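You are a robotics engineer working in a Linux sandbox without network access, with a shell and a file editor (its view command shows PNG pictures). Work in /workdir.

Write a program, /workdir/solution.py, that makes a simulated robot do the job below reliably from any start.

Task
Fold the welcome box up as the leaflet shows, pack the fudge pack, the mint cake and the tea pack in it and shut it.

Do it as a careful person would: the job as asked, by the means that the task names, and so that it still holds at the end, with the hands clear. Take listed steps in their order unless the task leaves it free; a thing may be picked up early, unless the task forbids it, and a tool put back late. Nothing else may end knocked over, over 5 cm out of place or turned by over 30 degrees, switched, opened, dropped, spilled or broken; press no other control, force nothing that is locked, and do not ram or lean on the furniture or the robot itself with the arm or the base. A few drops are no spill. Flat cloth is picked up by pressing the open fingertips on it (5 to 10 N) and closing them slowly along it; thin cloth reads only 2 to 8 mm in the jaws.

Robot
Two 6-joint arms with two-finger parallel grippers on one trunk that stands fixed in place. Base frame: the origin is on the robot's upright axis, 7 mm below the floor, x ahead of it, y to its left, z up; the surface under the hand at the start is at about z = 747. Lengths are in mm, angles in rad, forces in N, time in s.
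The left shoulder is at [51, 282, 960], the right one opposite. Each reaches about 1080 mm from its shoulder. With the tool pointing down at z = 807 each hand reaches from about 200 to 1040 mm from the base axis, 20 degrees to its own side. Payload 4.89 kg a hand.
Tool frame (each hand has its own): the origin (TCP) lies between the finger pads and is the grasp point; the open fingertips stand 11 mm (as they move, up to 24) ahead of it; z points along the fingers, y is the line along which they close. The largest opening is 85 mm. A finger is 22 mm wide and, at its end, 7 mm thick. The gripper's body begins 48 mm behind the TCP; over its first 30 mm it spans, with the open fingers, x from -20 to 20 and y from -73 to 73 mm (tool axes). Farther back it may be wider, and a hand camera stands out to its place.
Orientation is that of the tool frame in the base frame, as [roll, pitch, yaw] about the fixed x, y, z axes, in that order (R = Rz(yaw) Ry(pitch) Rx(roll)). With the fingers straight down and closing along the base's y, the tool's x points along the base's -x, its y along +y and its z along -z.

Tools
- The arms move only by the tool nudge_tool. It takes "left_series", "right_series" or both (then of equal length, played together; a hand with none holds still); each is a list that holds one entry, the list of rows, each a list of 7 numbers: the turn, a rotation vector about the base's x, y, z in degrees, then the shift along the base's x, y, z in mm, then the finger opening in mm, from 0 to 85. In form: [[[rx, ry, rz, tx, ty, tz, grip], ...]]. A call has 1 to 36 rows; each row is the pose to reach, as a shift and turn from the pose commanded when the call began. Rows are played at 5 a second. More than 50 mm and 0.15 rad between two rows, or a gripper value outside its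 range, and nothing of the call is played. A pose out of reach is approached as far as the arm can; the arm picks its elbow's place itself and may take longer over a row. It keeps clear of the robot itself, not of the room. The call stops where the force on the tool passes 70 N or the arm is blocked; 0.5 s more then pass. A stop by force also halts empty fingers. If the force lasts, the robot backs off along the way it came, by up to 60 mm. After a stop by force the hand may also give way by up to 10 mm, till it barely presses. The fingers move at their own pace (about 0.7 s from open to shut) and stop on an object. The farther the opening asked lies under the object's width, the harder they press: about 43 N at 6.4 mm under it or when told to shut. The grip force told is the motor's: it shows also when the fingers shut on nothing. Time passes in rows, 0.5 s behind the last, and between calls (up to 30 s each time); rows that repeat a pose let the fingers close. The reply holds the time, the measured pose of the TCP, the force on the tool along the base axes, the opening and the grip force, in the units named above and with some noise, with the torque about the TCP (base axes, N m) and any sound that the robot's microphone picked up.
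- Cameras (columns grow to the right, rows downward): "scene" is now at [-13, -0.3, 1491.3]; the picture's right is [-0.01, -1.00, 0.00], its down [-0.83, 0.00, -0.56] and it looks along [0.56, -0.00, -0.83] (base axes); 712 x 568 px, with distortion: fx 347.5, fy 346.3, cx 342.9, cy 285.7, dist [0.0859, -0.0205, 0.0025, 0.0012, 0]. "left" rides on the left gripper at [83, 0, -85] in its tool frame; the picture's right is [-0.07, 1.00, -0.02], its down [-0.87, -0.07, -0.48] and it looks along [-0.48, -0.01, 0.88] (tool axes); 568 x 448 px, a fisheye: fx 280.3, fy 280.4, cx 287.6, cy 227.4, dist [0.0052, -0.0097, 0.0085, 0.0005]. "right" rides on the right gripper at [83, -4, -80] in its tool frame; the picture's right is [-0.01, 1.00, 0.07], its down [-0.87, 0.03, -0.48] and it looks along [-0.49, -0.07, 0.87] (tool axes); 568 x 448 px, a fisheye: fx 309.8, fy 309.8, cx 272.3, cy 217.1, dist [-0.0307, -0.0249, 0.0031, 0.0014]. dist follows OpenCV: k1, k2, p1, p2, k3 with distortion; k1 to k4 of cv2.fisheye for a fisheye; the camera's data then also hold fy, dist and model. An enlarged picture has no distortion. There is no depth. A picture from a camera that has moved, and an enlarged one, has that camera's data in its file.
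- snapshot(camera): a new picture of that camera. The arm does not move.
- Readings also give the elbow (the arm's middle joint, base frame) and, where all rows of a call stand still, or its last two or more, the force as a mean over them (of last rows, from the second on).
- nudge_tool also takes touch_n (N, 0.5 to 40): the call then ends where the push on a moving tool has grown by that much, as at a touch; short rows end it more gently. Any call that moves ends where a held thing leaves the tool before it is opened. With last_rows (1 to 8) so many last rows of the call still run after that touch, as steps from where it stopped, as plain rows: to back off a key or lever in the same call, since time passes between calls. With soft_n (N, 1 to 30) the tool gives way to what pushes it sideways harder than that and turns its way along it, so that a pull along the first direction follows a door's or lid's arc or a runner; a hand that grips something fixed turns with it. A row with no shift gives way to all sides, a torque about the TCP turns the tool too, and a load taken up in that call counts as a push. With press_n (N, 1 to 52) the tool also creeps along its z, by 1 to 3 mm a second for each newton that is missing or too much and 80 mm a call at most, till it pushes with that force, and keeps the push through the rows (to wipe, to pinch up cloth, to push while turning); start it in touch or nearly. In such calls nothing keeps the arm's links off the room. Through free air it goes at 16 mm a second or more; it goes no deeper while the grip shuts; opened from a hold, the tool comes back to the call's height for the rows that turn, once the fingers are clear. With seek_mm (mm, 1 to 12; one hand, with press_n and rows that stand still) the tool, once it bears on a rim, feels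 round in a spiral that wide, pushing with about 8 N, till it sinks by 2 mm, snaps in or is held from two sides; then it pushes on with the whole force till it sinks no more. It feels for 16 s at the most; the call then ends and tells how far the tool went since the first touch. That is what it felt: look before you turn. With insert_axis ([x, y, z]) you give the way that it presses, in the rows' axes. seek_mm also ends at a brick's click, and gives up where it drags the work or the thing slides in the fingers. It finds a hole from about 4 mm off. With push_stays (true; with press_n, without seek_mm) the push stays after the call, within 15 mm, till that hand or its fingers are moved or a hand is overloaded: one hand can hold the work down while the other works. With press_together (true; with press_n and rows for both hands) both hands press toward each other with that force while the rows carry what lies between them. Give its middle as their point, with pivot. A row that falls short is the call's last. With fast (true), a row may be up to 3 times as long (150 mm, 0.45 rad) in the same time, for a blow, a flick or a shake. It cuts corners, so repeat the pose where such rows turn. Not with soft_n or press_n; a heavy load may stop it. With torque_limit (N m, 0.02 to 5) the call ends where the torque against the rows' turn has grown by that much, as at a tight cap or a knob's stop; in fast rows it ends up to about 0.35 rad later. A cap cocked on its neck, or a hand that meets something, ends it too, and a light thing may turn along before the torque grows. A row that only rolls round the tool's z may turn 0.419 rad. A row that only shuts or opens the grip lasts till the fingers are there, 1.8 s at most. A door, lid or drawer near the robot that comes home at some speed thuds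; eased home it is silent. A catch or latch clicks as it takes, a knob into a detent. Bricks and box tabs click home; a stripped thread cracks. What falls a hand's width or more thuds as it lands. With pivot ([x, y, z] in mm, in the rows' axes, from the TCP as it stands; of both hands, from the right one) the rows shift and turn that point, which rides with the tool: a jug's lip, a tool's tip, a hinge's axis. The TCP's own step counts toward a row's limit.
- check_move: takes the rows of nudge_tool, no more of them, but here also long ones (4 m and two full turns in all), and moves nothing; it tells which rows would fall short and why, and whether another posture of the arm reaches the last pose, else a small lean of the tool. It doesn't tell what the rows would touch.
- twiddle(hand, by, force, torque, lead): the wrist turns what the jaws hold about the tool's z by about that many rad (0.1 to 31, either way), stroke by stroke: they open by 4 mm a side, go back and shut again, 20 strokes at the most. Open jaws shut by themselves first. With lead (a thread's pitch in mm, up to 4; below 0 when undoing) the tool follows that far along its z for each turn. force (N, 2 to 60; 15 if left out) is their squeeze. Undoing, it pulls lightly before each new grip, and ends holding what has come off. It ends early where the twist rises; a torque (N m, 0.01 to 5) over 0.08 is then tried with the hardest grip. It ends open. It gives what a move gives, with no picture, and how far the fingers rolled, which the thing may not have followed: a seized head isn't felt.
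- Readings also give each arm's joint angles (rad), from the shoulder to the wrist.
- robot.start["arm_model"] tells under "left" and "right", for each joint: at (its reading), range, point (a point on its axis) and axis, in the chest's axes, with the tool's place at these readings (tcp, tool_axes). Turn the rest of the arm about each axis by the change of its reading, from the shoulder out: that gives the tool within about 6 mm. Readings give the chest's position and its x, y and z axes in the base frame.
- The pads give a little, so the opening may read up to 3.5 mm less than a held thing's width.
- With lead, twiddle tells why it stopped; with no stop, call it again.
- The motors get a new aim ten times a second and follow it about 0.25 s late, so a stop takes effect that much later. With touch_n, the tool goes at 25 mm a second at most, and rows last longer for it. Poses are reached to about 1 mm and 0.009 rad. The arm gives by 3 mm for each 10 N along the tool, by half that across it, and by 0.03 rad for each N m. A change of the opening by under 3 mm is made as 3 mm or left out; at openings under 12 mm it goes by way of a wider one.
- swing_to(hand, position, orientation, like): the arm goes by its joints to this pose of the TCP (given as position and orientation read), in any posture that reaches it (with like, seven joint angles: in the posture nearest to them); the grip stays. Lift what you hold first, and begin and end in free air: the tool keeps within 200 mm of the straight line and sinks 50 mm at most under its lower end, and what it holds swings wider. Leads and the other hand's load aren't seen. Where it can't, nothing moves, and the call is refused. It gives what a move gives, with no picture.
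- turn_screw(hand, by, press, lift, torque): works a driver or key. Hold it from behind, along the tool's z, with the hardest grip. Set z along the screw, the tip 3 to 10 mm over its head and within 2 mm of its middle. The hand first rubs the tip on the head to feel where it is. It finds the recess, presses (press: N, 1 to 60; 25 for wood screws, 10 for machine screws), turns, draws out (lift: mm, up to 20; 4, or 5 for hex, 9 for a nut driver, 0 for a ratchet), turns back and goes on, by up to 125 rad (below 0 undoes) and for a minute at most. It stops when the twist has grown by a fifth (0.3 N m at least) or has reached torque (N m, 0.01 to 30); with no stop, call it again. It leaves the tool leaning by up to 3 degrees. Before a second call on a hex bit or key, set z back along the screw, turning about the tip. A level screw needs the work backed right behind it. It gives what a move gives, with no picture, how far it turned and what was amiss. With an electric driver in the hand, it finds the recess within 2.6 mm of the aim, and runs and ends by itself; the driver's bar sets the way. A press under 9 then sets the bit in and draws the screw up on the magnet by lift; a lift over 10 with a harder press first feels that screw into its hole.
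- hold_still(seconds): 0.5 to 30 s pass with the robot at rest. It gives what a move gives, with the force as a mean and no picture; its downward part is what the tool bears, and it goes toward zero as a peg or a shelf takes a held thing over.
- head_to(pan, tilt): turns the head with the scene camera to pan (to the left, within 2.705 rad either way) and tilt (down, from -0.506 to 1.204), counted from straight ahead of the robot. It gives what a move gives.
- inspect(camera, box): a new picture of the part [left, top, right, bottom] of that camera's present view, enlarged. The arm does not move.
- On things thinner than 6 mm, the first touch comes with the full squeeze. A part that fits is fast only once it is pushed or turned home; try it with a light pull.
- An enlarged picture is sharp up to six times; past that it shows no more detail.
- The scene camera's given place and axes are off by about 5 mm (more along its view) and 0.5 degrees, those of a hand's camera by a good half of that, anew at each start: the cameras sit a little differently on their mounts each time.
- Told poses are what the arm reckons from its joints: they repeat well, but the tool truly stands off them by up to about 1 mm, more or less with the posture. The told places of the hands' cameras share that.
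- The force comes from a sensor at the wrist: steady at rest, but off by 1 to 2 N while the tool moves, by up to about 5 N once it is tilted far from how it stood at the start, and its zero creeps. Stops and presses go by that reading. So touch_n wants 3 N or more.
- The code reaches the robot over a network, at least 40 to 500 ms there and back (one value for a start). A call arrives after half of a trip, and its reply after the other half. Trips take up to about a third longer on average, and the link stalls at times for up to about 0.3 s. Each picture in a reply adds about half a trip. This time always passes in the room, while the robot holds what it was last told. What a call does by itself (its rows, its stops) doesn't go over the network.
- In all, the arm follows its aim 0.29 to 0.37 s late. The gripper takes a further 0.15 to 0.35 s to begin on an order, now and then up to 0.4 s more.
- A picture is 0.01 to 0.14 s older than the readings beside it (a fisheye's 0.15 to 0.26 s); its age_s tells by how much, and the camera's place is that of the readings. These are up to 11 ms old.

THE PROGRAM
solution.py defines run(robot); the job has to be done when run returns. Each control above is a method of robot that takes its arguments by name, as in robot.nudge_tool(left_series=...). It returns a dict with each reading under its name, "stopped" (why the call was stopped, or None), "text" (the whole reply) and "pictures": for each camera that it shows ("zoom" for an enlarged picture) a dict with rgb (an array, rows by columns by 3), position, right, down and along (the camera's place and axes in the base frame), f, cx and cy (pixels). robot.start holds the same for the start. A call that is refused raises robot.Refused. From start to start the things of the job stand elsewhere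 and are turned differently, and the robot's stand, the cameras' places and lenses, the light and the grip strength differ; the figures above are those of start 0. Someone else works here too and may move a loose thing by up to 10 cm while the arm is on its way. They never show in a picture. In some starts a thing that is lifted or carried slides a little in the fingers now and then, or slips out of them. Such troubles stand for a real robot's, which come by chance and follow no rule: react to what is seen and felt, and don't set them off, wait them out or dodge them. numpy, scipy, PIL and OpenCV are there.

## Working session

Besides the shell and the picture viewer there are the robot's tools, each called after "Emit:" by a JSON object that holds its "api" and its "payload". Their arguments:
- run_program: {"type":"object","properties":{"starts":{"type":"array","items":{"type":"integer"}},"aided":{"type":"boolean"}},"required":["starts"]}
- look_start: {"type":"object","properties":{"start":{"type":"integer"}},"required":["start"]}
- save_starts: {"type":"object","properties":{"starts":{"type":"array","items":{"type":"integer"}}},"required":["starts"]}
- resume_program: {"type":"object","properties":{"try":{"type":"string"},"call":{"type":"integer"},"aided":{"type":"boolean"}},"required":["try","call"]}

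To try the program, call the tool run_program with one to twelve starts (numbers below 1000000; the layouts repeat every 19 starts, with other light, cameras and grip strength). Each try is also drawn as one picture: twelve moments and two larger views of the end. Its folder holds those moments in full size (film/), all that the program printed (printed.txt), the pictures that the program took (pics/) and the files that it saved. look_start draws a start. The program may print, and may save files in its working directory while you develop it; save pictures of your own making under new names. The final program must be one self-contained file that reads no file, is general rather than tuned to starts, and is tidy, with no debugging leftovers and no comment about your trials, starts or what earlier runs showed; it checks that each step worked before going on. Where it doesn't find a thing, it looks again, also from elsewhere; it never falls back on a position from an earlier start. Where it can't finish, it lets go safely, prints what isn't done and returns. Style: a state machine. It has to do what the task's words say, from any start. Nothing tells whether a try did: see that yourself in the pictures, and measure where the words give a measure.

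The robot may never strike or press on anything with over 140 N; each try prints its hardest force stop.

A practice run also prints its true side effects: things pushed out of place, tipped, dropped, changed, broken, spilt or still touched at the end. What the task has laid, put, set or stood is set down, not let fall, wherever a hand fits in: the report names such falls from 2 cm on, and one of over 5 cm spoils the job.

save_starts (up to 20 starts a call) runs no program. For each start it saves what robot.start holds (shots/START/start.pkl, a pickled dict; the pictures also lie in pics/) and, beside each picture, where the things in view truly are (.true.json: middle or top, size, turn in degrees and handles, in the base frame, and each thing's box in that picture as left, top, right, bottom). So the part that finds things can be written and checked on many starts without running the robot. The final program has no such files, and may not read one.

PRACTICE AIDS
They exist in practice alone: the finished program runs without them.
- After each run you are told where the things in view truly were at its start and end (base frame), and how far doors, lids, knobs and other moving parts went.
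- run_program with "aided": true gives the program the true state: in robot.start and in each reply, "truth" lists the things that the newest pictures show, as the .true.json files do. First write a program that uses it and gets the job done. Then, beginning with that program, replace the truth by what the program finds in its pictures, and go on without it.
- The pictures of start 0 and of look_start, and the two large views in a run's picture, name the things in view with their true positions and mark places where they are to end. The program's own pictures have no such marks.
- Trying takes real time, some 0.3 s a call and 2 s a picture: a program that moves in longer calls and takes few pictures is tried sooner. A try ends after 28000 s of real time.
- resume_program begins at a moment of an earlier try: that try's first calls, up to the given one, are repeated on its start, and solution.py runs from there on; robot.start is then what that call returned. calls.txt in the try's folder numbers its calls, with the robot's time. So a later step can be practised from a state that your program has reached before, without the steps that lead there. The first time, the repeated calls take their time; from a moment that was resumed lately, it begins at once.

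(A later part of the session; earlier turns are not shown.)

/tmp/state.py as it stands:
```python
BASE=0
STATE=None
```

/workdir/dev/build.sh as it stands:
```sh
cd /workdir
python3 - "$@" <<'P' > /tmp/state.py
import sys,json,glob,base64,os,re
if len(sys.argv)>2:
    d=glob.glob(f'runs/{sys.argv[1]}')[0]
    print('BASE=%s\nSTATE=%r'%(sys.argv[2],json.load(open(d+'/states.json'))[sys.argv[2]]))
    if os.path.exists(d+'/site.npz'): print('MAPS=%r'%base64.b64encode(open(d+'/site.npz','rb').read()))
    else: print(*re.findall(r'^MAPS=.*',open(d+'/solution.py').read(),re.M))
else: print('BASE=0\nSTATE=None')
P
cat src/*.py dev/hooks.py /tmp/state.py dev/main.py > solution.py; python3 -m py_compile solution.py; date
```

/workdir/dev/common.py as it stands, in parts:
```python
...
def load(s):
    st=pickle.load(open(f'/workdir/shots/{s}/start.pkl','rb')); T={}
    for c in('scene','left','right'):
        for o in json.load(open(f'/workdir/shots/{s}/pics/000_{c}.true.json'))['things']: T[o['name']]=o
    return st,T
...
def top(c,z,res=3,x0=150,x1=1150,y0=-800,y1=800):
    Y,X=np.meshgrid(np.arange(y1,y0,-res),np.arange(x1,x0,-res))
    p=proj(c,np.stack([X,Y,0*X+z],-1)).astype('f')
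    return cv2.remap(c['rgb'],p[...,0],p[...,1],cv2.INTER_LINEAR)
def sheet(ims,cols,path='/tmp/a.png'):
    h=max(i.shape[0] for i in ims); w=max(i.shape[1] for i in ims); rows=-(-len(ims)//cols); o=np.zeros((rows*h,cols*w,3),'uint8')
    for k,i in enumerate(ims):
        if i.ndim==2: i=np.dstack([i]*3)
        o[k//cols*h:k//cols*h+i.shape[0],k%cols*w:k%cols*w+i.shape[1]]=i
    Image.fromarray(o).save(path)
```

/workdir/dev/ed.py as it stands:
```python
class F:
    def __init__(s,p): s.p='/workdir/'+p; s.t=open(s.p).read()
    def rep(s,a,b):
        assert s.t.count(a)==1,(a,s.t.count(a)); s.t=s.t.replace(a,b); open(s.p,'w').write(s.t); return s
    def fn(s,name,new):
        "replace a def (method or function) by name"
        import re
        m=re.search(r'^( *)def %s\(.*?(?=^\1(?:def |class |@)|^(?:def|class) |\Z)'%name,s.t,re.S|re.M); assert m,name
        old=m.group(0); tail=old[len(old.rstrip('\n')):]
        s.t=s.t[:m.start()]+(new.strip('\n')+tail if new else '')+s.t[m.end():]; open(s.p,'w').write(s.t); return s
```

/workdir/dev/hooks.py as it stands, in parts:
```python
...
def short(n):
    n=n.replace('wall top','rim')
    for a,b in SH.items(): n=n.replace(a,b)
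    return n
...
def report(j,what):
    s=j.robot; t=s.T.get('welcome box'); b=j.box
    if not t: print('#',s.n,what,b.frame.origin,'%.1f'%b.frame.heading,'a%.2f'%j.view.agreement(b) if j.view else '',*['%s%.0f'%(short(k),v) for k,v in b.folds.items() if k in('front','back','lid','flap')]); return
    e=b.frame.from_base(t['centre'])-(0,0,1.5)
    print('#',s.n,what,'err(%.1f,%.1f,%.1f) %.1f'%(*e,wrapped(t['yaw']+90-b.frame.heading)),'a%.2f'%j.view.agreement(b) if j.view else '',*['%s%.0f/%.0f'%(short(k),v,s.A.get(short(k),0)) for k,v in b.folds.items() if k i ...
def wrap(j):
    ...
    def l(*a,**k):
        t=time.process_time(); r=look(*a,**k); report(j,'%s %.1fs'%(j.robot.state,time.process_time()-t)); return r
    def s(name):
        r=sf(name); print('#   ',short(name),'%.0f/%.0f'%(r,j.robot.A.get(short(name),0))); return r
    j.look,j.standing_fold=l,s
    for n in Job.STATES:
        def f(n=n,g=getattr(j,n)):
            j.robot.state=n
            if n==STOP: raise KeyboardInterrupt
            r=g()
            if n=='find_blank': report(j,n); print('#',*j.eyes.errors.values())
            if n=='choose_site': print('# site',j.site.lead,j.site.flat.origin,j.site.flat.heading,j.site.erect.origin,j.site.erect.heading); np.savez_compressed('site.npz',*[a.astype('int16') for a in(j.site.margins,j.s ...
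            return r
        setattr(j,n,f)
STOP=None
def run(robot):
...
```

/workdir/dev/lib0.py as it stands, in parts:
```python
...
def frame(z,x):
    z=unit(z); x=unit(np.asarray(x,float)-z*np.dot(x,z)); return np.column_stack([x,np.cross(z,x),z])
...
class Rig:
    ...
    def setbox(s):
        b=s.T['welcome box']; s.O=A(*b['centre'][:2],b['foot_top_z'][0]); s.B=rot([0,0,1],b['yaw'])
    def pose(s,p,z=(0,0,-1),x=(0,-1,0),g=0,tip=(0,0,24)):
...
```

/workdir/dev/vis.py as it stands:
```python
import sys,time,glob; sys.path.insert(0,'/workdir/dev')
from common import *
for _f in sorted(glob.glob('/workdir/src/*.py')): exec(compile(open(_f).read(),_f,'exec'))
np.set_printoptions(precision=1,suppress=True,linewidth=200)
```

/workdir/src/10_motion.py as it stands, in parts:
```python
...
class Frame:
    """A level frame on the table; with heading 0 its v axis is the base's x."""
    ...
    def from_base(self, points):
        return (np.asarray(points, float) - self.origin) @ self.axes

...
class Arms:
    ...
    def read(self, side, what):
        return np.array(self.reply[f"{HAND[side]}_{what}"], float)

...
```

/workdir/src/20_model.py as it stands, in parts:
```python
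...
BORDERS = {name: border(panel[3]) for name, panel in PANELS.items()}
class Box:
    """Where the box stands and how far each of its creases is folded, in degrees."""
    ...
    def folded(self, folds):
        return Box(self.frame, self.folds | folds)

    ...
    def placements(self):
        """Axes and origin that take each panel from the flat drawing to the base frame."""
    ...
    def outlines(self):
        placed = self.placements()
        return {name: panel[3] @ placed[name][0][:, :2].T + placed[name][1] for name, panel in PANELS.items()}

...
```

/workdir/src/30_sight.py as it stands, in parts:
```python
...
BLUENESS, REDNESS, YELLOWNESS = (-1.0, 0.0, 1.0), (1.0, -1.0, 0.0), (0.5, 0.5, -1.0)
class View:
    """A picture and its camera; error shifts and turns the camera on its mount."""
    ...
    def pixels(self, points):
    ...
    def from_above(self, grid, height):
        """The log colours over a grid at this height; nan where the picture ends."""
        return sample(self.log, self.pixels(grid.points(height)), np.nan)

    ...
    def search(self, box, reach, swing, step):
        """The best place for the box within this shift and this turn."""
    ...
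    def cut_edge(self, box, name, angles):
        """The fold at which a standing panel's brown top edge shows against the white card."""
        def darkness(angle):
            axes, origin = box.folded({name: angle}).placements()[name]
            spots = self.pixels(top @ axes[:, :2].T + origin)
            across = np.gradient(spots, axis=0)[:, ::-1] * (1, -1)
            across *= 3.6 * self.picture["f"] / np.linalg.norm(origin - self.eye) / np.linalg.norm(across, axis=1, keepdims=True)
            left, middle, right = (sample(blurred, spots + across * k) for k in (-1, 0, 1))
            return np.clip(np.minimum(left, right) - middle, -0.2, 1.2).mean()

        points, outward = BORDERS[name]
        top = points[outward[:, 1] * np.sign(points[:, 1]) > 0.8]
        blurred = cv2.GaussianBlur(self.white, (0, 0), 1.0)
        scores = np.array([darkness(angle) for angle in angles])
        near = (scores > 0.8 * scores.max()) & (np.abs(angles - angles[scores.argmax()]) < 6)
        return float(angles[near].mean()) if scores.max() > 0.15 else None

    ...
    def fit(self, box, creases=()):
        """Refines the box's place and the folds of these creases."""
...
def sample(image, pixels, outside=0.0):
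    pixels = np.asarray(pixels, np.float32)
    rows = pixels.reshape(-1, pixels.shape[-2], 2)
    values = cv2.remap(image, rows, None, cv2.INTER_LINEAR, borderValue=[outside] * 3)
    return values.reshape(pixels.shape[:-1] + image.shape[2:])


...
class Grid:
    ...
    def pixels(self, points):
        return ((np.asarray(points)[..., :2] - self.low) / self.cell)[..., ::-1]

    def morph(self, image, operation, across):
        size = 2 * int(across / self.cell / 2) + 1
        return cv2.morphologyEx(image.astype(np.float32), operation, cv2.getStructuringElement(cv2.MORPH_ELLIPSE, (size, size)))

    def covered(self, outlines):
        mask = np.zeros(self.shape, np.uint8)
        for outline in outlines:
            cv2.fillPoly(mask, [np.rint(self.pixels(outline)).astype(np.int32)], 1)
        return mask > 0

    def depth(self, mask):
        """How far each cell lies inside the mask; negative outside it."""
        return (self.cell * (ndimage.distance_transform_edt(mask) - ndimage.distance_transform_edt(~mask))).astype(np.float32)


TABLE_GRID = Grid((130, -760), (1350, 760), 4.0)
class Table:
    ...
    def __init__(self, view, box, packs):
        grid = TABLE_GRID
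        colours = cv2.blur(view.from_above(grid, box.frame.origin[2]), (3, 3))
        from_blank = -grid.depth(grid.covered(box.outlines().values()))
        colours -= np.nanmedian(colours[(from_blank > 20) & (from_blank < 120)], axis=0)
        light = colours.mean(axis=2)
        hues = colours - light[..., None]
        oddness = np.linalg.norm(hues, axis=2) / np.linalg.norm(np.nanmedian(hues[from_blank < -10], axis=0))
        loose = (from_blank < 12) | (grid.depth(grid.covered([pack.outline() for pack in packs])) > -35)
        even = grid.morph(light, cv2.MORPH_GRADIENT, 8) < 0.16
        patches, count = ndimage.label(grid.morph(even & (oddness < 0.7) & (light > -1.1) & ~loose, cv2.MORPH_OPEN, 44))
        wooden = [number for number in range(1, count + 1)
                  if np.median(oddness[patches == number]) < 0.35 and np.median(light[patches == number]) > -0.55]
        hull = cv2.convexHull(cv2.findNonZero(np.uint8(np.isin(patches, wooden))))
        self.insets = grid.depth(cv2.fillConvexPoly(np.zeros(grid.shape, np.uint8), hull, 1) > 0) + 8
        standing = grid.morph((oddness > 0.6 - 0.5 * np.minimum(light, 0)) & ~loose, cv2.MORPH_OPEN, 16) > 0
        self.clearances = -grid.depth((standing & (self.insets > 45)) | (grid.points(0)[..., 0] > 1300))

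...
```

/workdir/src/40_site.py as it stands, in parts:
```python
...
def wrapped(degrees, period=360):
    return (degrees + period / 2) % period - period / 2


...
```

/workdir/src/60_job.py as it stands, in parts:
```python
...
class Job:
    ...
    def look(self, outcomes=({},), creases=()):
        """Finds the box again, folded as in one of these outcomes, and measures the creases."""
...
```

Emit:
{"api": "run_program", "payload": {"starts": [0,1,6], "aided": true}}

```text
start 0: the program ran to its end; ended at 197 s after 73 calls; force stops 0; side effects: none; picture: runs/057_start0/film.png
truly, at the start (base frame, mm): welcome box middle [429.0, -17.0, 749.0], turned -107.0 degrees; fudge pack middle [436.0, 345.0, 758.0], turned -34.0 degrees; welcome box inside top [433.0, -18.0, 750.0], turned -107.0 degrees; mint cake middle [633.0, -325.0, 755.0], turned 140.0 degrees; tea pack middle [504.0, -369.0, 759.0], turned 72.0 degrees; welcome box left inner wall middle [490.0, 178.0, 749.0], turned to 0.0 degrees (shut 90.0, open 0.0); welcome box left back ear middle [557.0, 78.0, 749.0], turned to 0.0 degrees (shut 90.0, open 0.0); welcome box left lid wing middle [645.0, 37.0, 749.0], turned to 0.0 degrees (shut 90.0, open 0.0); welcome box left wall top middle [479.0, 145.0, 749.0], turned to 0.0 degrees (shut 90.0, open 0.0); welcome box right lid wing middle [577.0, -184.0, 749.0], turned to 0.0 degrees (shut 90.0, open 0.0); welcome box left outer wall middle [469.0, 112.0, 749.0], turned to 0.0 degrees (shut 90.0, open 0.0); welcome box right back ear middle [481.0, -168.0, 749.0], turned to 0.0 degrees (shut 90.0, open 0.0); masking tape middle [874.0, 433.0, 759.0], turned -77.0 degrees; box leaflet middle [906.0, -10.0, 880.0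], turned -89.0 degrees; welcome box right inner wall middle [368.0, -212.0, 749.0], turned to 0.0 degrees (shut 90.0, open 0.0); welcome box right wall top middle [379.0, -179.0, 749.0], turned to 0.0 degrees (shut 90.0, open 0.0)
truly, at the end (base frame, mm): welcome box middle [483.0, -19.0, 749.0], turned -89.0 degrees; fudge pack middle [436.0, 345.0, 758.0], turned -34.0 degrees; welcome box inside top [487.0, -19.0, 750.0], turned -89.0 degrees; mint cake middle [633.0, -325.0, 755.0], turned 140.0 degrees; tea pack middle [504.0, -369.0, 759.0], turned 72.0 degrees; welcome box right inner wall middle [487.0, -223.0, 749.0], turned to -0.0 degrees (shut 90.0, open 0.0); welcome box right front ear middle [409.0, -146.0, 779.0], turned to -25.1 degrees (shut 90.0, open 0.0); welcome box right wall top middle [486.0, -189.0, 749.0], turned to 0.0 degrees (shut 90.0, open 0.0); welcome box left inner wall middle [479.0, 185.0, 749.0], turned to -0.0 degrees (shut 90.0, open 0.0); welcome box right outer wall middle [485.0, -154.0, 749.0], turned to 0.0 degrees (shut 90.0, open 0.0); welcome box left wall top middle [480.0, 151.0, 749.0], turned to 0.0 degrees (shut 90.0, open 0.0); welcome box left front ear middle [405.0, 105.0, 779.0], turned to -25.1 degrees (shut 90.0, open 0.0); welcome box left outer wall middle [481.0, 116.0, 749.0], turned to 0.0 degrees (shut 90.0, open 0.0); welcome box right back ear middle [580.0, -146.0, 749.0], turned to 0.0 degrees (shut 90.0, open 0.0)
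truly, parts that move: welcome box left inner wall turns from 90 (shut) to 0 (open) degrees: 0 at the start, 0 to 0 on the way, -0 at the end; welcome box left back ear turns from 90 (shut) to 0 (open) degrees: 0 at the start, 0 to 0 on the way, 0 at the end; welcome box left lid wing turns from 90 (shut) to 0 (open) degrees: 0 at the start, 0 to 0 on the way, 0 at the end; welcome box left wall top turns from 90 (shut) to 0 (open) degrees: 0 at the start, 0 to 0 on the way, 0 at the end; welcome box right lid wing turns from 90 (shut) to 0 (open) degrees: 0 at the start, 0 to 0 on the way, 0 at the end; welcome box left outer wall turns from 90 (shut) to 0 (open) degrees: 0 at the start, 0 to 0 on the way, 0 at the end; welcome box right back ear turns from 90 (shut) to 0 (open) degrees: 0 at the start, 0 to 0 on the way, 0 at the end; welcome box right inner wall turns from 90 (shut) to 0 (open) degrees: 0 at the start, 0 to 0 on the way, -0 at the end

start 1: the program ran to its end; ended at 275 s after 99 calls; force stops 0; side effects: none; picture: runs/057_start1/film.png
truly, at the start (base frame, mm): welcome box middle [415.0, 42.0, 741.0], turned -80.0 degrees; fudge pack middle [425.0, 425.0, 750.0], turned -46.0 degrees; welcome box inside top [419.0, 43.0, 743.0], turned -80.0 degrees; mint cake middle [370.0, -320.0, 749.0], turned 92.0 degrees; tea pack middle [563.0, -183.0, 752.0], turned -88.0 degrees; welcome box left lid wing middle [583.0, 189.0, 741.0], turned to 0.0 degrees (shut 90.0, open 0.0); welcome box right back ear middle [530.0, -68.0, 741.0], turned to 0.0 degrees (shut 90.0, open 0.0); welcome box right inner wall middle [450.0, -159.0, 741.0], turned to 0.0 degrees (shut 90.0, open 0.0); welcome box right lid wing middle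 [623.0, -39.0, 741.0], turned to 0.0 degrees (shut 90.0, open 0.0); welcome box right wall top middle [444.0, -125.0, 741.0], turned to 0.0 degrees (shut 90.0, open 0.0); welcome box left back ear middle [485.0, 185.0, 741.0], turned to 0.0 degrees (shut 90.0, open 0.0); welcome box right outer wall middle [438.0, -91.0, 741.0], turned to 0.0 degrees (shut 90.0, open 0.0); welcome box lid middle [601.0, 75.0, 741.0], turned to -0.0 degrees (shut 90.0, open 0.0); welcome box tuck flap middle [690.0, 90.0, 741.0], turned to -0.0 degrees (shut 90.0, open 0.0); box leaflet middle [837.0, 58.0, 873.0], turned -88.0 degrees; welcome box back wall middle [509.0, 59.0, 741.0], turned to -0.0 degrees (shut 90.0, open 0.0)
truly, at the end (base frame, mm): welcome box middle [412.0, -80.0, 741.0], turned -90.0 degrees; fudge pack middle [425.0, 425.0, 750.0], turned -46.0 degrees; welcome box inside top [416.0, -80.0, 743.0], turned -90.0 degrees; mint cake middle [432.0, -383.0, 749.0], turned 179.0 degrees; tea pack middle [561.0, -328.0, 752.0], turned 0.0 degrees; welcome box right inner wall middle [413.0, -285.0, 742.0], turned to 0.0 degrees (shut 90.0, open 0.0); welcome box right wall top middle [413.0, -250.0, 742.0], turned to 0.1 degrees (shut 90.0, open 0.0); welcome box right front ear middle [337.0, -207.0, 772.0], turned to -23.9 degrees (shut 90.0, open 0.0); welcome box right outer wall middle [412.0, -215.0, 742.0], turned to 0.0 degrees (shut 90.0, open 0.0); welcome box right back ear middle [507.0, -209.0, 742.0], turned to 0.0 degrees (shut 90.0, open 0.0); welcome box right lid wing middle [603.0, -195.0, 742.0], turned to 0.0 degrees (shut 90.0, open 0.0); welcome box left inner wall middle [411.0, 124.0, 742.0], turned to -0.0 degrees (shut 90.0, open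 0.0); welcome box front wall middle [348.0, -81.0, 773.0], turned to 90.2 degrees (shut 90.0, open 0.0); welcome box left wall top middle [411.0, 89.0, 742.0], turned to 0.0 degrees (shut 90.0, open 0.0)
truly, parts that move: welcome box left lid wing turns from 90 (shut) to 0 (open) degrees: 0 at the start, 0 to 0 on the way, 0 at the end; welcome box right back ear turns from 90 (shut) to 0 (open) degrees: 0 at the start, 0 to 0 on the way, 0 at the end; welcome box right inner wall turns from 90 (shut) to 0 (open) degrees: 0 at the start, 0 to 0 on the way, 0 at the end; welcome box right lid wing turns from 90 (shut) to 0 (open) degrees: 0 at the start, 0 to 0 on the way, 0 at the end; welcome box right wall top turns from 90 (shut) to 0 (open) degrees: 0 at the start, 0 to 0.1 on the way, 0.1 at the end; welcome box left back ear turns from 90 (shut) to 0 (open) degrees: 0 at the start, 0 to 0 on the way, 0 at the end; welcome box right outer wall turns from 90 (shut) to 0 (open) degrees: 0 at the start, 0 to 0 on the way, 0 at the end; welcome box lid turns from 90 (shut) to 0 (open) degrees: -0 at the start, -0 to -0 on the way, -0 at the end

start 6: the program ran to its end; ended at 223 s after 85 calls; force stops 0; side effects: none; picture: runs/057_start6/film.png
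truly, at the start (base frame, mm): welcome box middle [674.0, -28.0, 735.0], turned -80.0 degrees; fudge pack middle [649.0, 383.0, 745.0], turned 165.0 degrees; welcome box inside top [678.0, -27.0, 736.0], turned -80.0 degrees; mint cake middle [577.0, -336.0, 742.0], turned 143.0 degrees; tea pack middle [883.0, -224.0, 746.0], turned -167.0 degrees; welcome box left inner wall middle [638.0, 173.0, 735.0], turned to 0.0 degrees (shut 90.0, open 0.0); welcome box left wall top middle [644.0, 139.0, 735.0], turned to 0.0 degrees (shut 90.0, open 0.0); welcome box right front ear middle [604.0, -171.0, 735.0], turned to -0.0 degrees (shut 90.0, open 0.0); welcome box left outer wall middle [650.0, 105.0, 735.0], turned to 0.0 degrees (shut 90.0, open 0.0); welcome box left front ear middle [559.0, 82.0, 735.0], turned to -0.0 degrees (shut 90.0, open 0.0); welcome box right inner wall middle [710.0, -229.0, 735.0], turned to 0.0 degrees (shut 90.0, open 0.0); welcome box right wall top middle [704.0, -195.0, 735.0], turned to 0.0 degrees (shut 90.0, open 0.0); welcome box right outer wall middle [698.0, -161.0, 735.0], turned to 0.0 degrees (shut 90.0, open 0.0); welcome box left back ear middle [744.0, 115.0, 735.0], turned to 0.0 degrees (shut 90.0, open 0.0); welcome box front wall middle [580.0, -45.0, 735.0], turned to 0.0 degrees (shut 90.0, open 0.0); welcome box right back ear middle [789.0, -138.0, 735.0], turned to 0.0 degrees (shut 90.0, open 0.0)
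truly, at the end (base frame, mm): welcome box middle [654.0, 20.0, 735.0], turned -108.0 degrees; fudge pack middle [649.0, 383.0, 745.0], turned 165.0 degrees; welcome box inside top [658.0, 19.0, 736.0], turned -108.0 degrees; mint cake middle [577.0, -336.0, 742.0], turned 143.0 degrees; tea pack middle [847.0, -307.0, 746.0], turned 162.0 degrees; welcome box left front ear middle [623.0, 164.0, 765.0], turned to -21.8 degrees (shut 90.0, open 0.0); welcome box right inner wall middle [590.0, -173.0, 735.0], turned to -0.0 degrees (shut 90.0, open 0.0)
truly, parts that move: welcome box left inner wall turns from 90 (shut) to 0 (open) degrees: 0 at the start, 0 to 0 on the way, 0 at the end; welcome box left wall top turns from 90 (shut) to 0 (open) degrees: 0 at the start, 0 to 0 on the way, 0 at the end; welcome box right front ear turns from 90 (shut) to 0 (open) degrees: -0 at the start, -41.9 to -0 on the way, -21.8 at the end; welcome box left outer wall turns from 90 (shut) to 0 (open) degrees: 0 at the start, 0 to 0 on the way, 0 at the end; welcome box left front ear turns from 90 (shut) to 0 (open) degrees: -0 at the start, -41.9 to -0 on the way, -21.8 at the end; welcome box right inner wall turns from 90 (shut) to 0 (open) degrees: 0 at the start, 0 to 0 on the way, -0 at the end; welcome box right wall top turns from 90 (shut) to 0 (open) degrees: 0 at the start, 0 to 0 on the way, 0 at the end; welcome box right outer wall turns from 90 (shut) to 0 (open) degrees: 0 at the start, 0 to 0 on the way, 0 at the end
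```

```bash
cd /workdir && sed 's/ *$//' runs/057_start1/printed.txt; for s in 0 6; do echo; grep -E '^#|Trouble|Trace|pry_front|stand_front' runs/057_start$s/printed.txt; done
```

```text
1 3s find_blank
2 4s find_blank head
3 0s glances snap
4 10s find_blank
5 0s find_blank snap
6 16s find_blank
7 0s find_blank snap
8 18s find_blank
9 22s find_blank
10 25s find_blank
11 30s find_blank
12 0s find_blank snap
13 36s find_blank
14 0s find_blank snap
15 39s find_blank
16 42s find_blank
17 46s find_blank
18 0s find_blank snap
19 0s find_blank insp
# 19 find_blank err(0.1,0.3,0.1) -0.1
# [-1.5  4.1  4.3  0.1  0.1 -0. ] [ 0.2 -1.7  0.1  0.2  0.   0. ] [ 1.7  3.1  2.3  0.1  0.2 -0. ]
20 0s glances snap
# site 1 [410.  -80.  739.4] 0.0 [530.    0.  739.4] 0.0
21 0s glances snap
22 0s can_reach chec  every row is in reach
23 56s look_closely r(400,-112,94.7) F(-0,1,1)
24 0s look_closely snap
25 58s take r(358,-110,34.7) F(-1,1,-0)
26 60s take r(358,-110,6.5) F(-0,0,0)
27 62s take r(358,-109,6.9) F(-1,0,0) g47.6/9
28 65s take r(358,-109,7.4) F(-0,1,-0) g46.8/16
29 69s carry r(424,-48,21.6) F(-1,0,-0) g46.8/16 m@432,-383,764,179,t0
30 71s set_down r(424,-48,6.3) F(-1,1,-0) g46.8/16 m@432,-383,749,179,t0
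31 73s set_down r(424,-48,6.0) F(-1,0,0)
32 74s set_down r(424,-49,43.4) F(-1,0,0)
33 77s withdraw l(-351,68,299.6) F(0,-1,-0) r(435,-73,299.6) F(-1,0,0)
34 0s glances snap
35 0s can_reach chec  every row is in reach
36 83s look_closely r(300,103,94.6) F(-0,0,0)
37 0s look_closely snap
38 85s take r(248,106,39.5) F(0,1,0)
39 87s take r(248,106,10.9) F(-0,1,0)
40 90s take r(248,106,12.4) F(-0,1,-0) g55.1/13
41 92s take r(248,106,12.6) F(-0,1,1) g54.9/20
42 96s carry r(390,79,27.0) F(-1,-0,1) g54.9/20 t@560,-328,767,0,t0
43 98s set_down r(390,79,12.7) F(-1,-0,0) g54.9/20 t@561,-328,752,0,t0
44 100s set_down r(390,80,11.5) F(-1,0,1)
45 102s set_down r(390,79,48.6) F(-0,0,-0)
46 105s withdraw l(-351,68,299.7) F(-0,-0,0) r(435,-73,298.9) F(-0,2,0)
47 0s glances snap
48 0s look insp
# 48 place_blank 0.1s err(0.1,0.4,0.1) -0.1 a1.00
49 110s travel l(-100,9,19.9) F(0,-0,0) r(99,-9,18.0) F(-1,-1,2)
50 112s slide l(-100,9,6.5) F(1,0,1)
51 114s slide r(100,-9,6.6) F(-1,0,3)
52 119s slide l(24,3,5.7) F(-8,-4,16) r(216,-54,6.0) F(-2,5,15) w@414,-70,741,0,t0
53 120s slide l(26,3,24.8) F(0,-0,-0) r(217,-57,25.1) F(-0,0,1)
54 124s withdraw l(-351,68,299.8) F(0,-1,0) r(436,-73,300.3) F(-0,0,0)
55 0s look insp
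# 55 place_blank 0.1s err(0.5,-0.6,1.1) 0.3 a0.99
56 128s travel l(-100,-1,19.8) F(1,-0,1) r(100,0,20.5) F(-1,-1,1)
57 130s slide l(-100,0,6.6) F(1,0,1)
58 132s slide r(100,-0,6.6) F(-0,0,2)
59 134s slide l(-91,-3,5.7) F(-7,2,15) r(109,-2,6.1) F(-6,1,18) w@411,-80,741,0,t0
60 135s slide l(-89,-6,24.8) F(0,-0,-0) r(111,-4,25.2) F(-1,-1,1)
61 139s withdraw l(-471,3,299.4) F(1,-0,-0) r(329,8,300.5) F(-1,-0,0)
62 0s look insp
# 62 place_blank 0.1s err(0.7,-0.4,1.1) -0.2 a1.00
# 62 raise_front 0.1s err(0.7,-0.3,1.1) -0.2 a1.00
63 144s travel l(0,45,20.0) F(1,-0,-0) r(-0,-144,10.5) F(-1,-0,0)
64 146s land r(-0,-143,0.1) F(-0,0,1)
65 148s bear_down l(0,45,9.6) F(1,0,0)
66 149s bear_down l(0,45,9.1) F(-1,-5,32)
67 151s pry_front_wall l(0,45,9.2) F(2,15,26) r(0,-138,0.2) F(-2,-23,8)
68 156s pry_front_wall r(1,-118,46.3) F(0,-11,6) F=46
69 158s pry_front_wall l(0,45,9.3) F(-1,-5,30) r(0,-143,40.0) F(-1,1,1) F=19
70 163s stand_front_wall r(25,-35,29.5) F(2,-11,17) F=146 LFe=-22 RFe=-22
71 173s stand_front_wall hold F=150 LFe=-42 RFe=-42
72 175s stand_front_wall r(24,-125,50.0) F(-1,0,0) F=89 LFe=-21 RFe=-21
73 180s withdraw l(-480,11,300.0) F(1,-0,-0) r(320,8,300.1) F(0,0,-0)
74 0s look insp
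# 74 raise_front 0.2s err(0.8,-0.2,0.1) -0.5 a0.99
#    F 63/89
75 185s travel l(0,45,19.8) F(1,-1,0) r(0,-143,10.0) F(-1,1,1)
76 187s bear_down l(0,45,9.8) F(1,0,0)
77 188s bear_down l(-0,45,9.3) F(-1,-5,32)
78 193s stand_front_wall r(24,-34,27.2) F(2,-9,11) F=149 LFe=-36 RFe=-36
79 203s stand_front_wall hold F=151 LFe=-45 RFe=-45
80 206s stand_front_wall r(24,-125,50.6) F(-1,0,0) F=90 LFe=-24 RFe=-24
81 212s withdraw l(-480,12,299.5) F(0,0,-0) r(320,6,299.7) F(-0,0,1)
82 0s look insp
# 82 raise_front 0.2s err(1.0,-0.3,0.1) -0.5 a0.97
#    F 62/90
83 217s travel l(0,45,19.7) F(1,-0,0) r(0,-143,10.2) F(-0,0,1)
84 219s bear_down l(0,45,9.5) F(1,0,1)
85 220s bear_down l(0,45,9.4) F(-1,-5,32)
86 225s stand_front_wall r(24,-34,26.8) F(1,-7,10) F=149 LFe=-38 RFe=-38
87 235s stand_front_wall hold F=151 LFe=-45 RFe=-45
88 238s stand_front_wall r(24,-126,50.0) F(-1,1,0) F=90 LFe=-24 RFe=-24
89 242s withdraw l(-480,12,299.8) F(-0,-0,-0) r(320,6,299.8) F(-0,0,0)
90 0s look insp
# 90 raise_front 0.1s err(1.0,0.5,0.1) -0.4 a0.96
#    F 62/90
91 247s travel l(0,45,20.0) F(1,0,0) r(-0,-144,10.2) F(-1,-0,0)
92 249s bear_down l(-0,45,9.7) F(1,-0,1)
93 250s bear_down l(-0,45,9.2) F(-2,-5,29)
94 255s stand_front_wall r(24,-34,26.8) F(2,-8,10) F=150 LFe=-38 RFe=-38
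95 265s stand_front_wall hold LFe=-45 RFe=-45
96 268s stand_front_wall r(24,-126,50.5) F(-0,0,-0) F=90 LFe=-24 RFe=-24
97 272s withdraw l(-480,12,299.5) F(0,-0,-0) r(320,6,300.3) F(-1,0,0)
98 0s look insp
# 98 raise_front 0.2s err(0.4,0.2,0.1) -0.5 a0.97
#    F 62/90
Trouble with folding the front wall up: it still is not right
99 275s withdraw l(-480,12,299.7) F(0,-0,-0) r(320,6,299.7) F(-0,0,0)
Not done: folding the front wall up; folding the back wall up; bringing the box within reach; folding the ears in; setting the walls upright; rolling the side walls over; packing the fudge pack, the mint cake and the tea pack; folding the tuck flap; shutting the lid


# 19 find_blank err(0.1,-0.3,0.8) 0.3 
# [-2.7  1.9  7.2 -0.2 -0.  -0.3] [-0.6 -3.1 -1.   0.3  0.3  0.2] [-1.3  0.2  0.6  0.1 -0.1 -0. ]
# site 1 [480.  -20.  746.7] 0.0 [535.    0.  746.7] 0.0
# 22 place_blank 0.1s err(0.2,-0.2,0.8) 0.3 a1.00
# 29 place_blank 0.1s err(0.4,0.2,0.8) 0.3 a1.00
# 36 place_blank 0.1s err(0.1,-0.1,0.8) 0.3 a1.00
# 36 raise_front 0.1s err(0.1,-0.2,0.8) 0.3 a1.00
41 83s pry_front_wall l(-0,45,9.9) F(4,11,26) r(-0,-138,0.7) F(-0,-22,8) 
42 87s pry_front_wall r(-0,-118,46.9) F(-0,-12,5) F=47
43 89s pry_front_wall l(-0,45,9.9) F(0,-8,31) r(0,-144,39.9) F(0,0,0) F=19
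44 94s stand_front_wall r(24,-36,29.5) F(2,-12,16) F=146 LFe=-22 RFe=-22
45 104s stand_front_wall hold F=150 LFe=-42 RFe=-42
46 106s stand_front_wall r(24,-125,50.5) F(0,0,-0) F=89 LFe=-21 RFe=-21
# 48 raise_front 0.2s err(0.3,-0.1,0.8) 0.1 a0.98
#    F 58/89
52 122s stand_front_wall r(24,-35,26.9) F(1,-9,11) F=149 LFe=-37 RFe=-37
53 132s stand_front_wall hold F=152 LFe=-47 RFe=-47
54 134s stand_front_wall r(24,-125,50.2) F(0,1,-0) F=90 LFe=-25 RFe=-25
# 56 raise_front 0.2s err(0.4,-0.5,0.8) 0.0 a0.97
#    F 57/90
60 151s stand_front_wall r(24,-34,26.6) F(1,-7,10) F=150 LFe=-40 RFe=-40
61 160s stand_front_wall hold LFe=-47 RFe=-47
62 162s stand_front_wall r(24,-126,50.7) F(0,1,-1) F=90 LFe=-25 RFe=-25
# 64 raise_front 0.2s err(0.5,0.1,0.8) 0.1 a0.96
#    F 57/90
68 178s stand_front_wall r(24,-34,26.7) F(1,-7,9) F=150 LFe=-39 RFe=-39
69 188s stand_front_wall hold LFe=-46 RFe=-46
70 190s stand_front_wall r(24,-126,50.4) F(0,1,-0) F=90 LFe=-25 RFe=-25
# 72 raise_front 0.2s err(-0.1,-0.3,0.8) 0.0 a0.97
#    F 57/90
Trouble with folding the front wall up: it still is not right

# 19 find_blank err(-0.2,-0.6,0.9) -0.1 
# [ 0.3  1.9  2.9  0.3 -0.5  0.1] [2.7 1.2 3.  0.2 0.3 0.1] [-0.2  0.4 -1.9  0.1 -0.1  0.1]
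# site 1 [650.   20.  732.6] -18.0 [650.   20.  732.6] -18.0
# 34 place_blank 0.1s err(-0.2,-0.5,0.9) -0.1 a1.00
# 41 place_blank 0.1s err(0.6,-0.1,0.9) -0.4 a1.00
# 48 place_blank 0.1s err(0.7,-0.5,0.9) -0.2 a1.00
# 48 raise_front 0.1s err(0.7,-0.5,0.9) -0.2 a1.00
53 104s pry_front_wall l(0,44,9.8) F(2,13,27) r(0,-138,0.2) F(4,-20,5) 
54 109s pry_front_wall r(0,-118,47.1) F(2,-11,4) F=47
55 112s pry_front_wall l(0,44,9.6) F(-1,-8,33) r(0,-143,40.0) F(0,1,-1) F=19
56 117s stand_front_wall r(24,-35,29.9) F(3,-10,16) F=144 LFe=-19 RFe=-19
57 126s stand_front_wall hold F=148 LFe=-34 RFe=-34
58 128s stand_front_wall r(24,-125,50.1) F(0,0,-1) F=88 LFe=-16 RFe=-16
# 60 raise_front 0.2s err(0.5,-0.6,0.9) 0.5 a0.97
#    F 0/88
64 145s stand_front_wall r(24,-35,28.3) F(1,-8,11) F=148 LFe=-29 RFe=-29
65 154s stand_front_wall hold F=150 LFe=-40 RFe=-40
66 156s stand_front_wall r(25,-126,50.6) F(0,0,-1) F=89 LFe=-20 RFe=-20
# 68 raise_front 0.2s err(0.6,-0.1,0.9) 0.4 a0.98
#    F 0/89
72 173s stand_front_wall r(24,-35,27.6) F(1,-8,9) F=148 LFe=-33 RFe=-33
73 183s stand_front_wall hold LFe=-40 RFe=-40
74 185s stand_front_wall r(24,-125,50.2) F(0,0,-0) F=90 LFe=-21 RFe=-21
# 76 raise_front 0.2s err(0.7,-0.5,0.9) 0.4 a0.98
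#    F 0/90
80 203s stand_front_wall r(24,-35,27.3) F(1,-7,10) F=149 LFe=-34 RFe=-34 w@654,20,735,-18,t0
81 212s stand_front_wall hold LFe=-42 RFe=-42
82 215s stand_front_wall r(24,-125,49.8) F(-0,-0,-1) F=90 LFe=-22 RFe=-22
# 84 raise_front 0.2s err(0.6,0.1,0.9) 0.3 a0.98
#    F 0/90
Trouble with folding the front wall up: it still is not right
```

```bash
cd /workdir && cat >> dev/vis.py <<'E'
def views(run):
    d=glob.glob(f'/workdir/runs/{run}')[0]; S=json.load(open(d+'/states.json')); out={}
    for n,w,c,p in pickle.load(open(d+'/views.pkl','rb')):
        p['rgb']=cv2.imdecode(p['rgb'],1); st=S.get(str(n)) or S[str(n-1)]
        v=View(p,np.array(st['errors']['scene' if c=='zoom' else c])); v.cam=c; v.st=st; v.who=w; v.before=S[str(n-1)]; out[n]=v
    return out
def boxof(v): return Box(Frame(*v.st['box']),v.st['folds'])
def draw(v,box=None,names=None,col=(255,0,0),im=None):
    o=v.picture['rgb'].copy() if im is None else im
    if box is not None:
        for n,P in box.outlines().items():
            if names is None or n in names: cv2.polylines(o,[np.rint(v.pixels(P)*16).astype('int32')],1,col,1,16,4)
    return o
E
cat > /tmp/v.py <<'E'
exec(open('/workdir/dev/vis.py').read())
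ims=[]
for r,n in(('057_start1',74),('057_start6',60)):
    v=views(r)[n]; b=boxof(v).folded({'front':89}); ims+= [draw(v),draw(v,b,['front'])]
sheet(ims,2)
E
python3 /tmp/v.py
```

```text
(no output)
```

View /tmp/a.png

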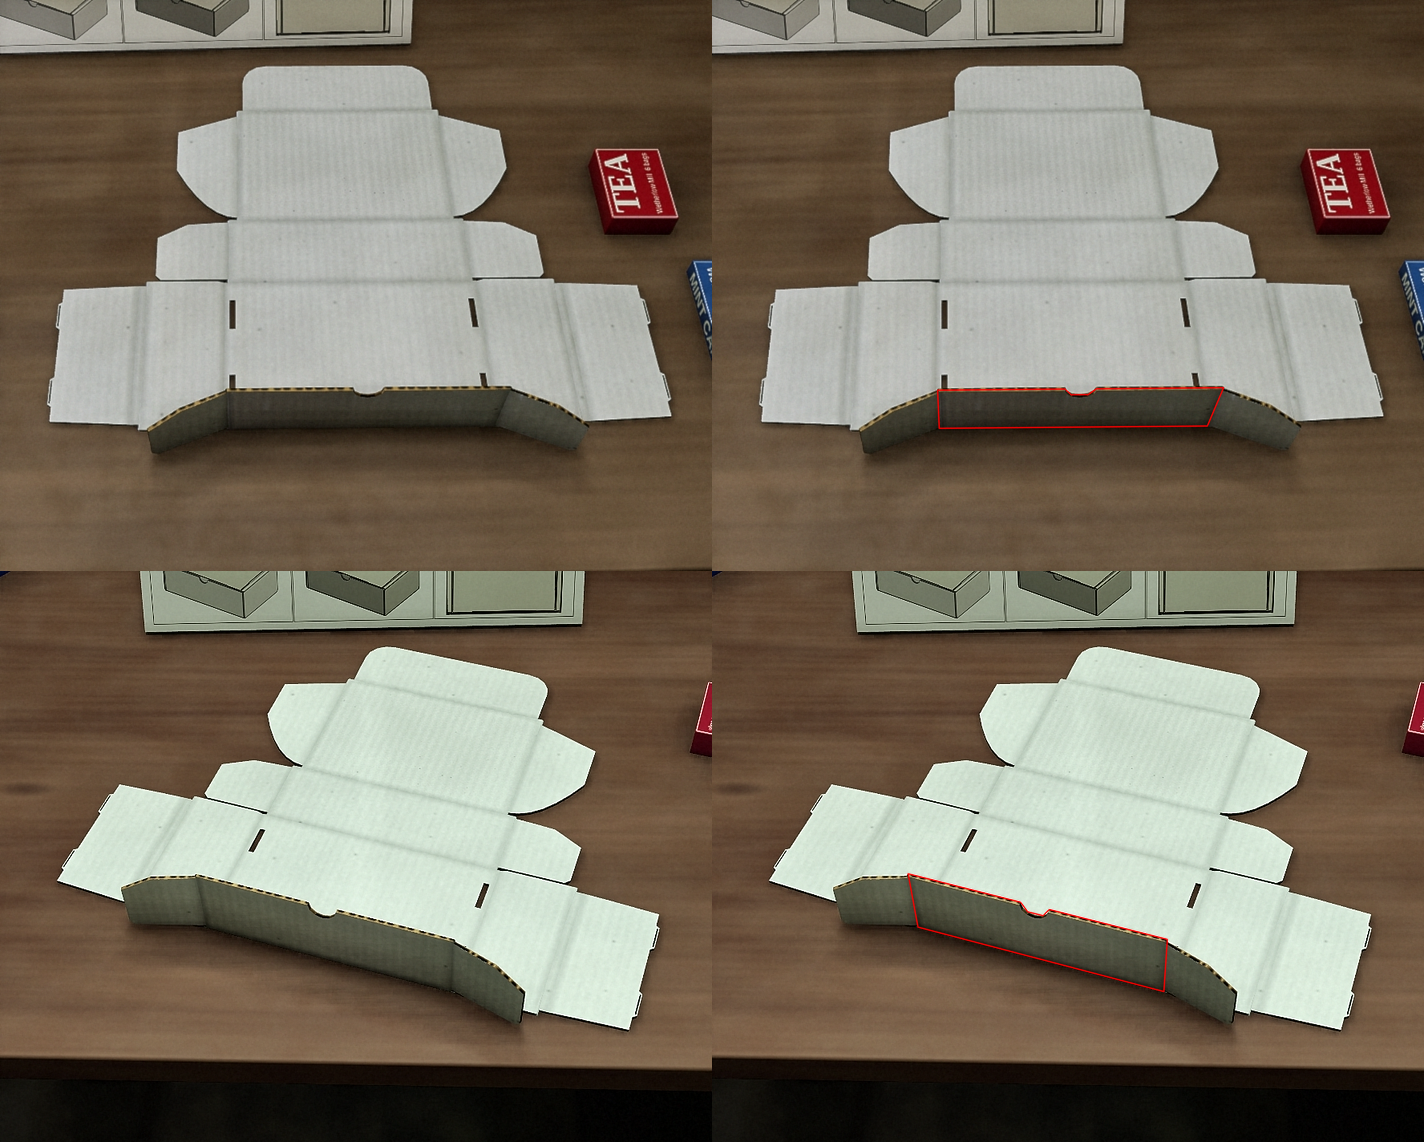

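```bash
cd /workdir && cat > /tmp/v.py <<'E'
exec(open('/workdir/dev/vis.py').read())
np.set_printoptions(precision=2)
for r,n in(('057_start1',74),('057_start6',60),('057_start0',48)):
    v=views(r)[n]; b=boxof(v)
    pts,out=BORDERS['front']; top=pts[(out[:,1]<-0.8)&(np.abs(pts[:,0])>15)]
    A=np.arange(76,102,2.); rows=[]
    for a in A:
        ax,o=b.folded({'front':a}).placements()['front']; rows.append(sample(v.log,v.pixels(top@ax[:,:2].T+o)).mean(0))
    rows=np.array(rows); print(r,A); print(' L',rows.mean(1)); print(' B',rows@BLUENESS)
E
python3 /tmp/v.py
```

```text
057_start1 [ 76.  78.  80.  82.  84.  86.  88.  90.  92.  94.  96.  98. 100.]
 L [4.14 4.17 4.18 4.18 4.18 4.19 4.52 4.63 5.17 5.17 5.16 5.15 5.22]
 B [-0.21 -0.2  -0.2  -0.19 -0.19 -0.23 -0.49 -0.32 -0.06 -0.05 -0.05 -0.05 -0.02]
057_start6 [ 76.  78.  80.  82.  84.  86.  88.  90.  92.  94.  96.  98. 100.]
 L [4.48 4.49 4.5  4.5  4.52 4.64 4.62 5.42 5.45 5.45 5.45 5.45 5.45]
 B [-0.17 -0.16 -0.16 -0.15 -0.16 -0.33 -0.38 -0.02  0.01  0.01  0.01  0.    0.  ]
057_start0 [ 76.  78.  80.  82.  84.  86.  88.  90.  92.  94.  96.  98. 100.]
 L [4.27 4.27 4.28 4.28 4.3  4.32 4.6  5.06 5.27 5.3  5.33 5.32 5.32]
 B [-0.06 -0.05 -0.05 -0.04 -0.04 -0.12 -0.31 -0.04  0.03  0.04  0.04  0.04  0.04]
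```

```bash
cd /workdir && cat > /tmp/e.py <<'E'
import sys; sys.path.insert(0,'/workdir/dev')
from ed import F
f=F('src/30_sight.py')
f.rep("blurred = cv2.GaussianBlur(self.white, (0, 0), 1.0)","blurred = self.log @ np.float32(BLUENESS)").rep("np.clip(np.minimum(left, right) - middle, -0.2, 1.2)","np.clip(np.minimum(left, right) - middle, -0.05, 0.4)").rep("scores.max() > 0.15 else","scores.max() > 0.06 else")
f=F('dev/hooks.py')
f.rep("""t=time.process_time(); r=look(*a,**k); report(j,'%s %.1fs'%(j.robot.state,time.process_time()-t)); return r""",
"""t=time.process_time()
        try: look(*a,**k)
        except StepFailed:
            if not ORACLE: raise
            print('# LOOK FAILED')
        report(j,'%s %.1fs'%(j.robot.state,time.process_time()-t))
        if ORACLE:
            A=j.robot.A; t=j.robot.T.get('welcome box'); f=j.box.frame
            if np.abs(f.from_base(t['centre'])[:2]).max()>3: f=Frame(*t['centre'][:2],f.origin[2],wrapped(t['yaw']+90))
            j.box=Box(f,{n:A.get(short(n),v) for n,v in j.box.folds.items()})
        return j.box.folds""")
f.rep("j.robot.A.get(short(name),0))); return r","j.robot.A.get(short(name),0))); return j.robot.A.get(short(name),r) if ORACLE else r")
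f.rep("STOP=None","STOP=None; ORACLE=False")
f.rep("if k in('back','lid','flap') and abs","if (k in('back','lid','flap') or 'outer' in k or 'inner' in k) and abs")
E
python3 /tmp/e.py
cat > dev/main.py <<'E'
ORACLE=True
def main(j): j.run(STATE['state'] if STATE else 'find_blank')
E
cat > /tmp/v.py <<'E'
exec(open('/workdir/dev/vis.py').read())
ims=[]
for s in (6,7,13,24,33,14):
    st,T=load(s); v=View(st['pictures']['scene']); b=T['welcome box']; z=b['foot_top_z'][0]
    box=v.search(Box(Frame(540,0,z,0)),300,180,14); box=v.fit(v.search(box,16,6,5)); grid=TABLE_GRID
    colours = cv2.blur(v.from_above(grid, z), (3, 3)); o=np.nan_to_num(np.exp(colours)-10).clip(0,255).astype('uint8')
    from_blank = -grid.depth(grid.covered(box.outlines().values()))
    colours -= np.nanmedian(colours[(from_blank > 20) & (from_blank < 120)], axis=0)
    light = colours.mean(axis=2); hues = colours - light[..., None]
    oddness = np.linalg.norm(hues, axis=2) / np.linalg.norm(np.nanmedian(hues[from_blank < -10], axis=0))
    even = grid.morph(light, cv2.MORPH_GRADIENT, 8) < 0.16
    patches, count = ndimage.label(grid.morph(even & (oddness < 0.7) & (light > -1.1) & (from_blank>12), cv2.MORPH_OPEN, 44))
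    o=cv2.resize(o[::-1,::-1],None,fx=1.25,fy=1.25); P=cv2.resize(patches[::-1,::-1].astype('uint8'),None,fx=1.25,fy=1.25,interpolation=0)
    for k in range(1,count+1):
        cv2.drawContours(o,cv2.findContours(np.uint8(P==k),1,1)[0],-1,(0,255,0)); c=ndimage.center_of_mass(P==k)
        cv2.putText(o,'%.2f %.2f'%(np.median(oddness[patches==k]),np.median(light[patches==k])),(int(c[1])-30,int(c[0])),0,.4,(255,255,0))
    ims.append(o)
sheet(ims,3)
E
python3 /tmp/v.py; sh dev/build.sh
```

```text
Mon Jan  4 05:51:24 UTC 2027
```

View /tmp/a.png

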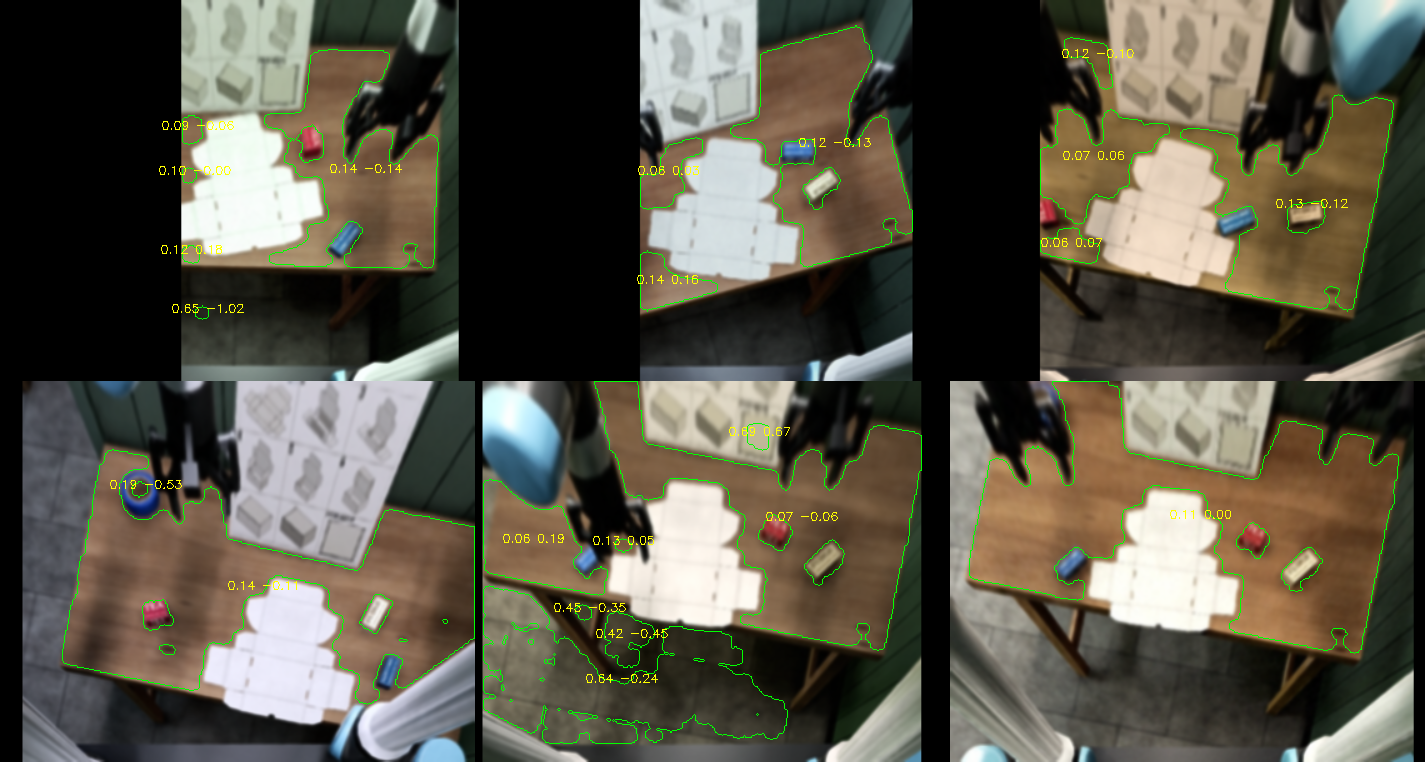

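```bash
cd /workdir && cat > /tmp/e.py <<'E'
import sys; sys.path.insert(0,'/workdir/dev')
from ed import F
f=F('src/30_sight.py')
f.rep("cv2.blur(view.from_above(grid, box.frame.origin[2]), (3, 3))","cv2.GaussianBlur(view.from_above(grid, box.frame.origin[2]), (3, 3), 2)").rep("< 0.35 and np.median(light","< 0.3 and np.median(light")
E
python3 /tmp/e.py; sh dev/build.sh
```

```text
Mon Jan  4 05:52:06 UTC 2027
```

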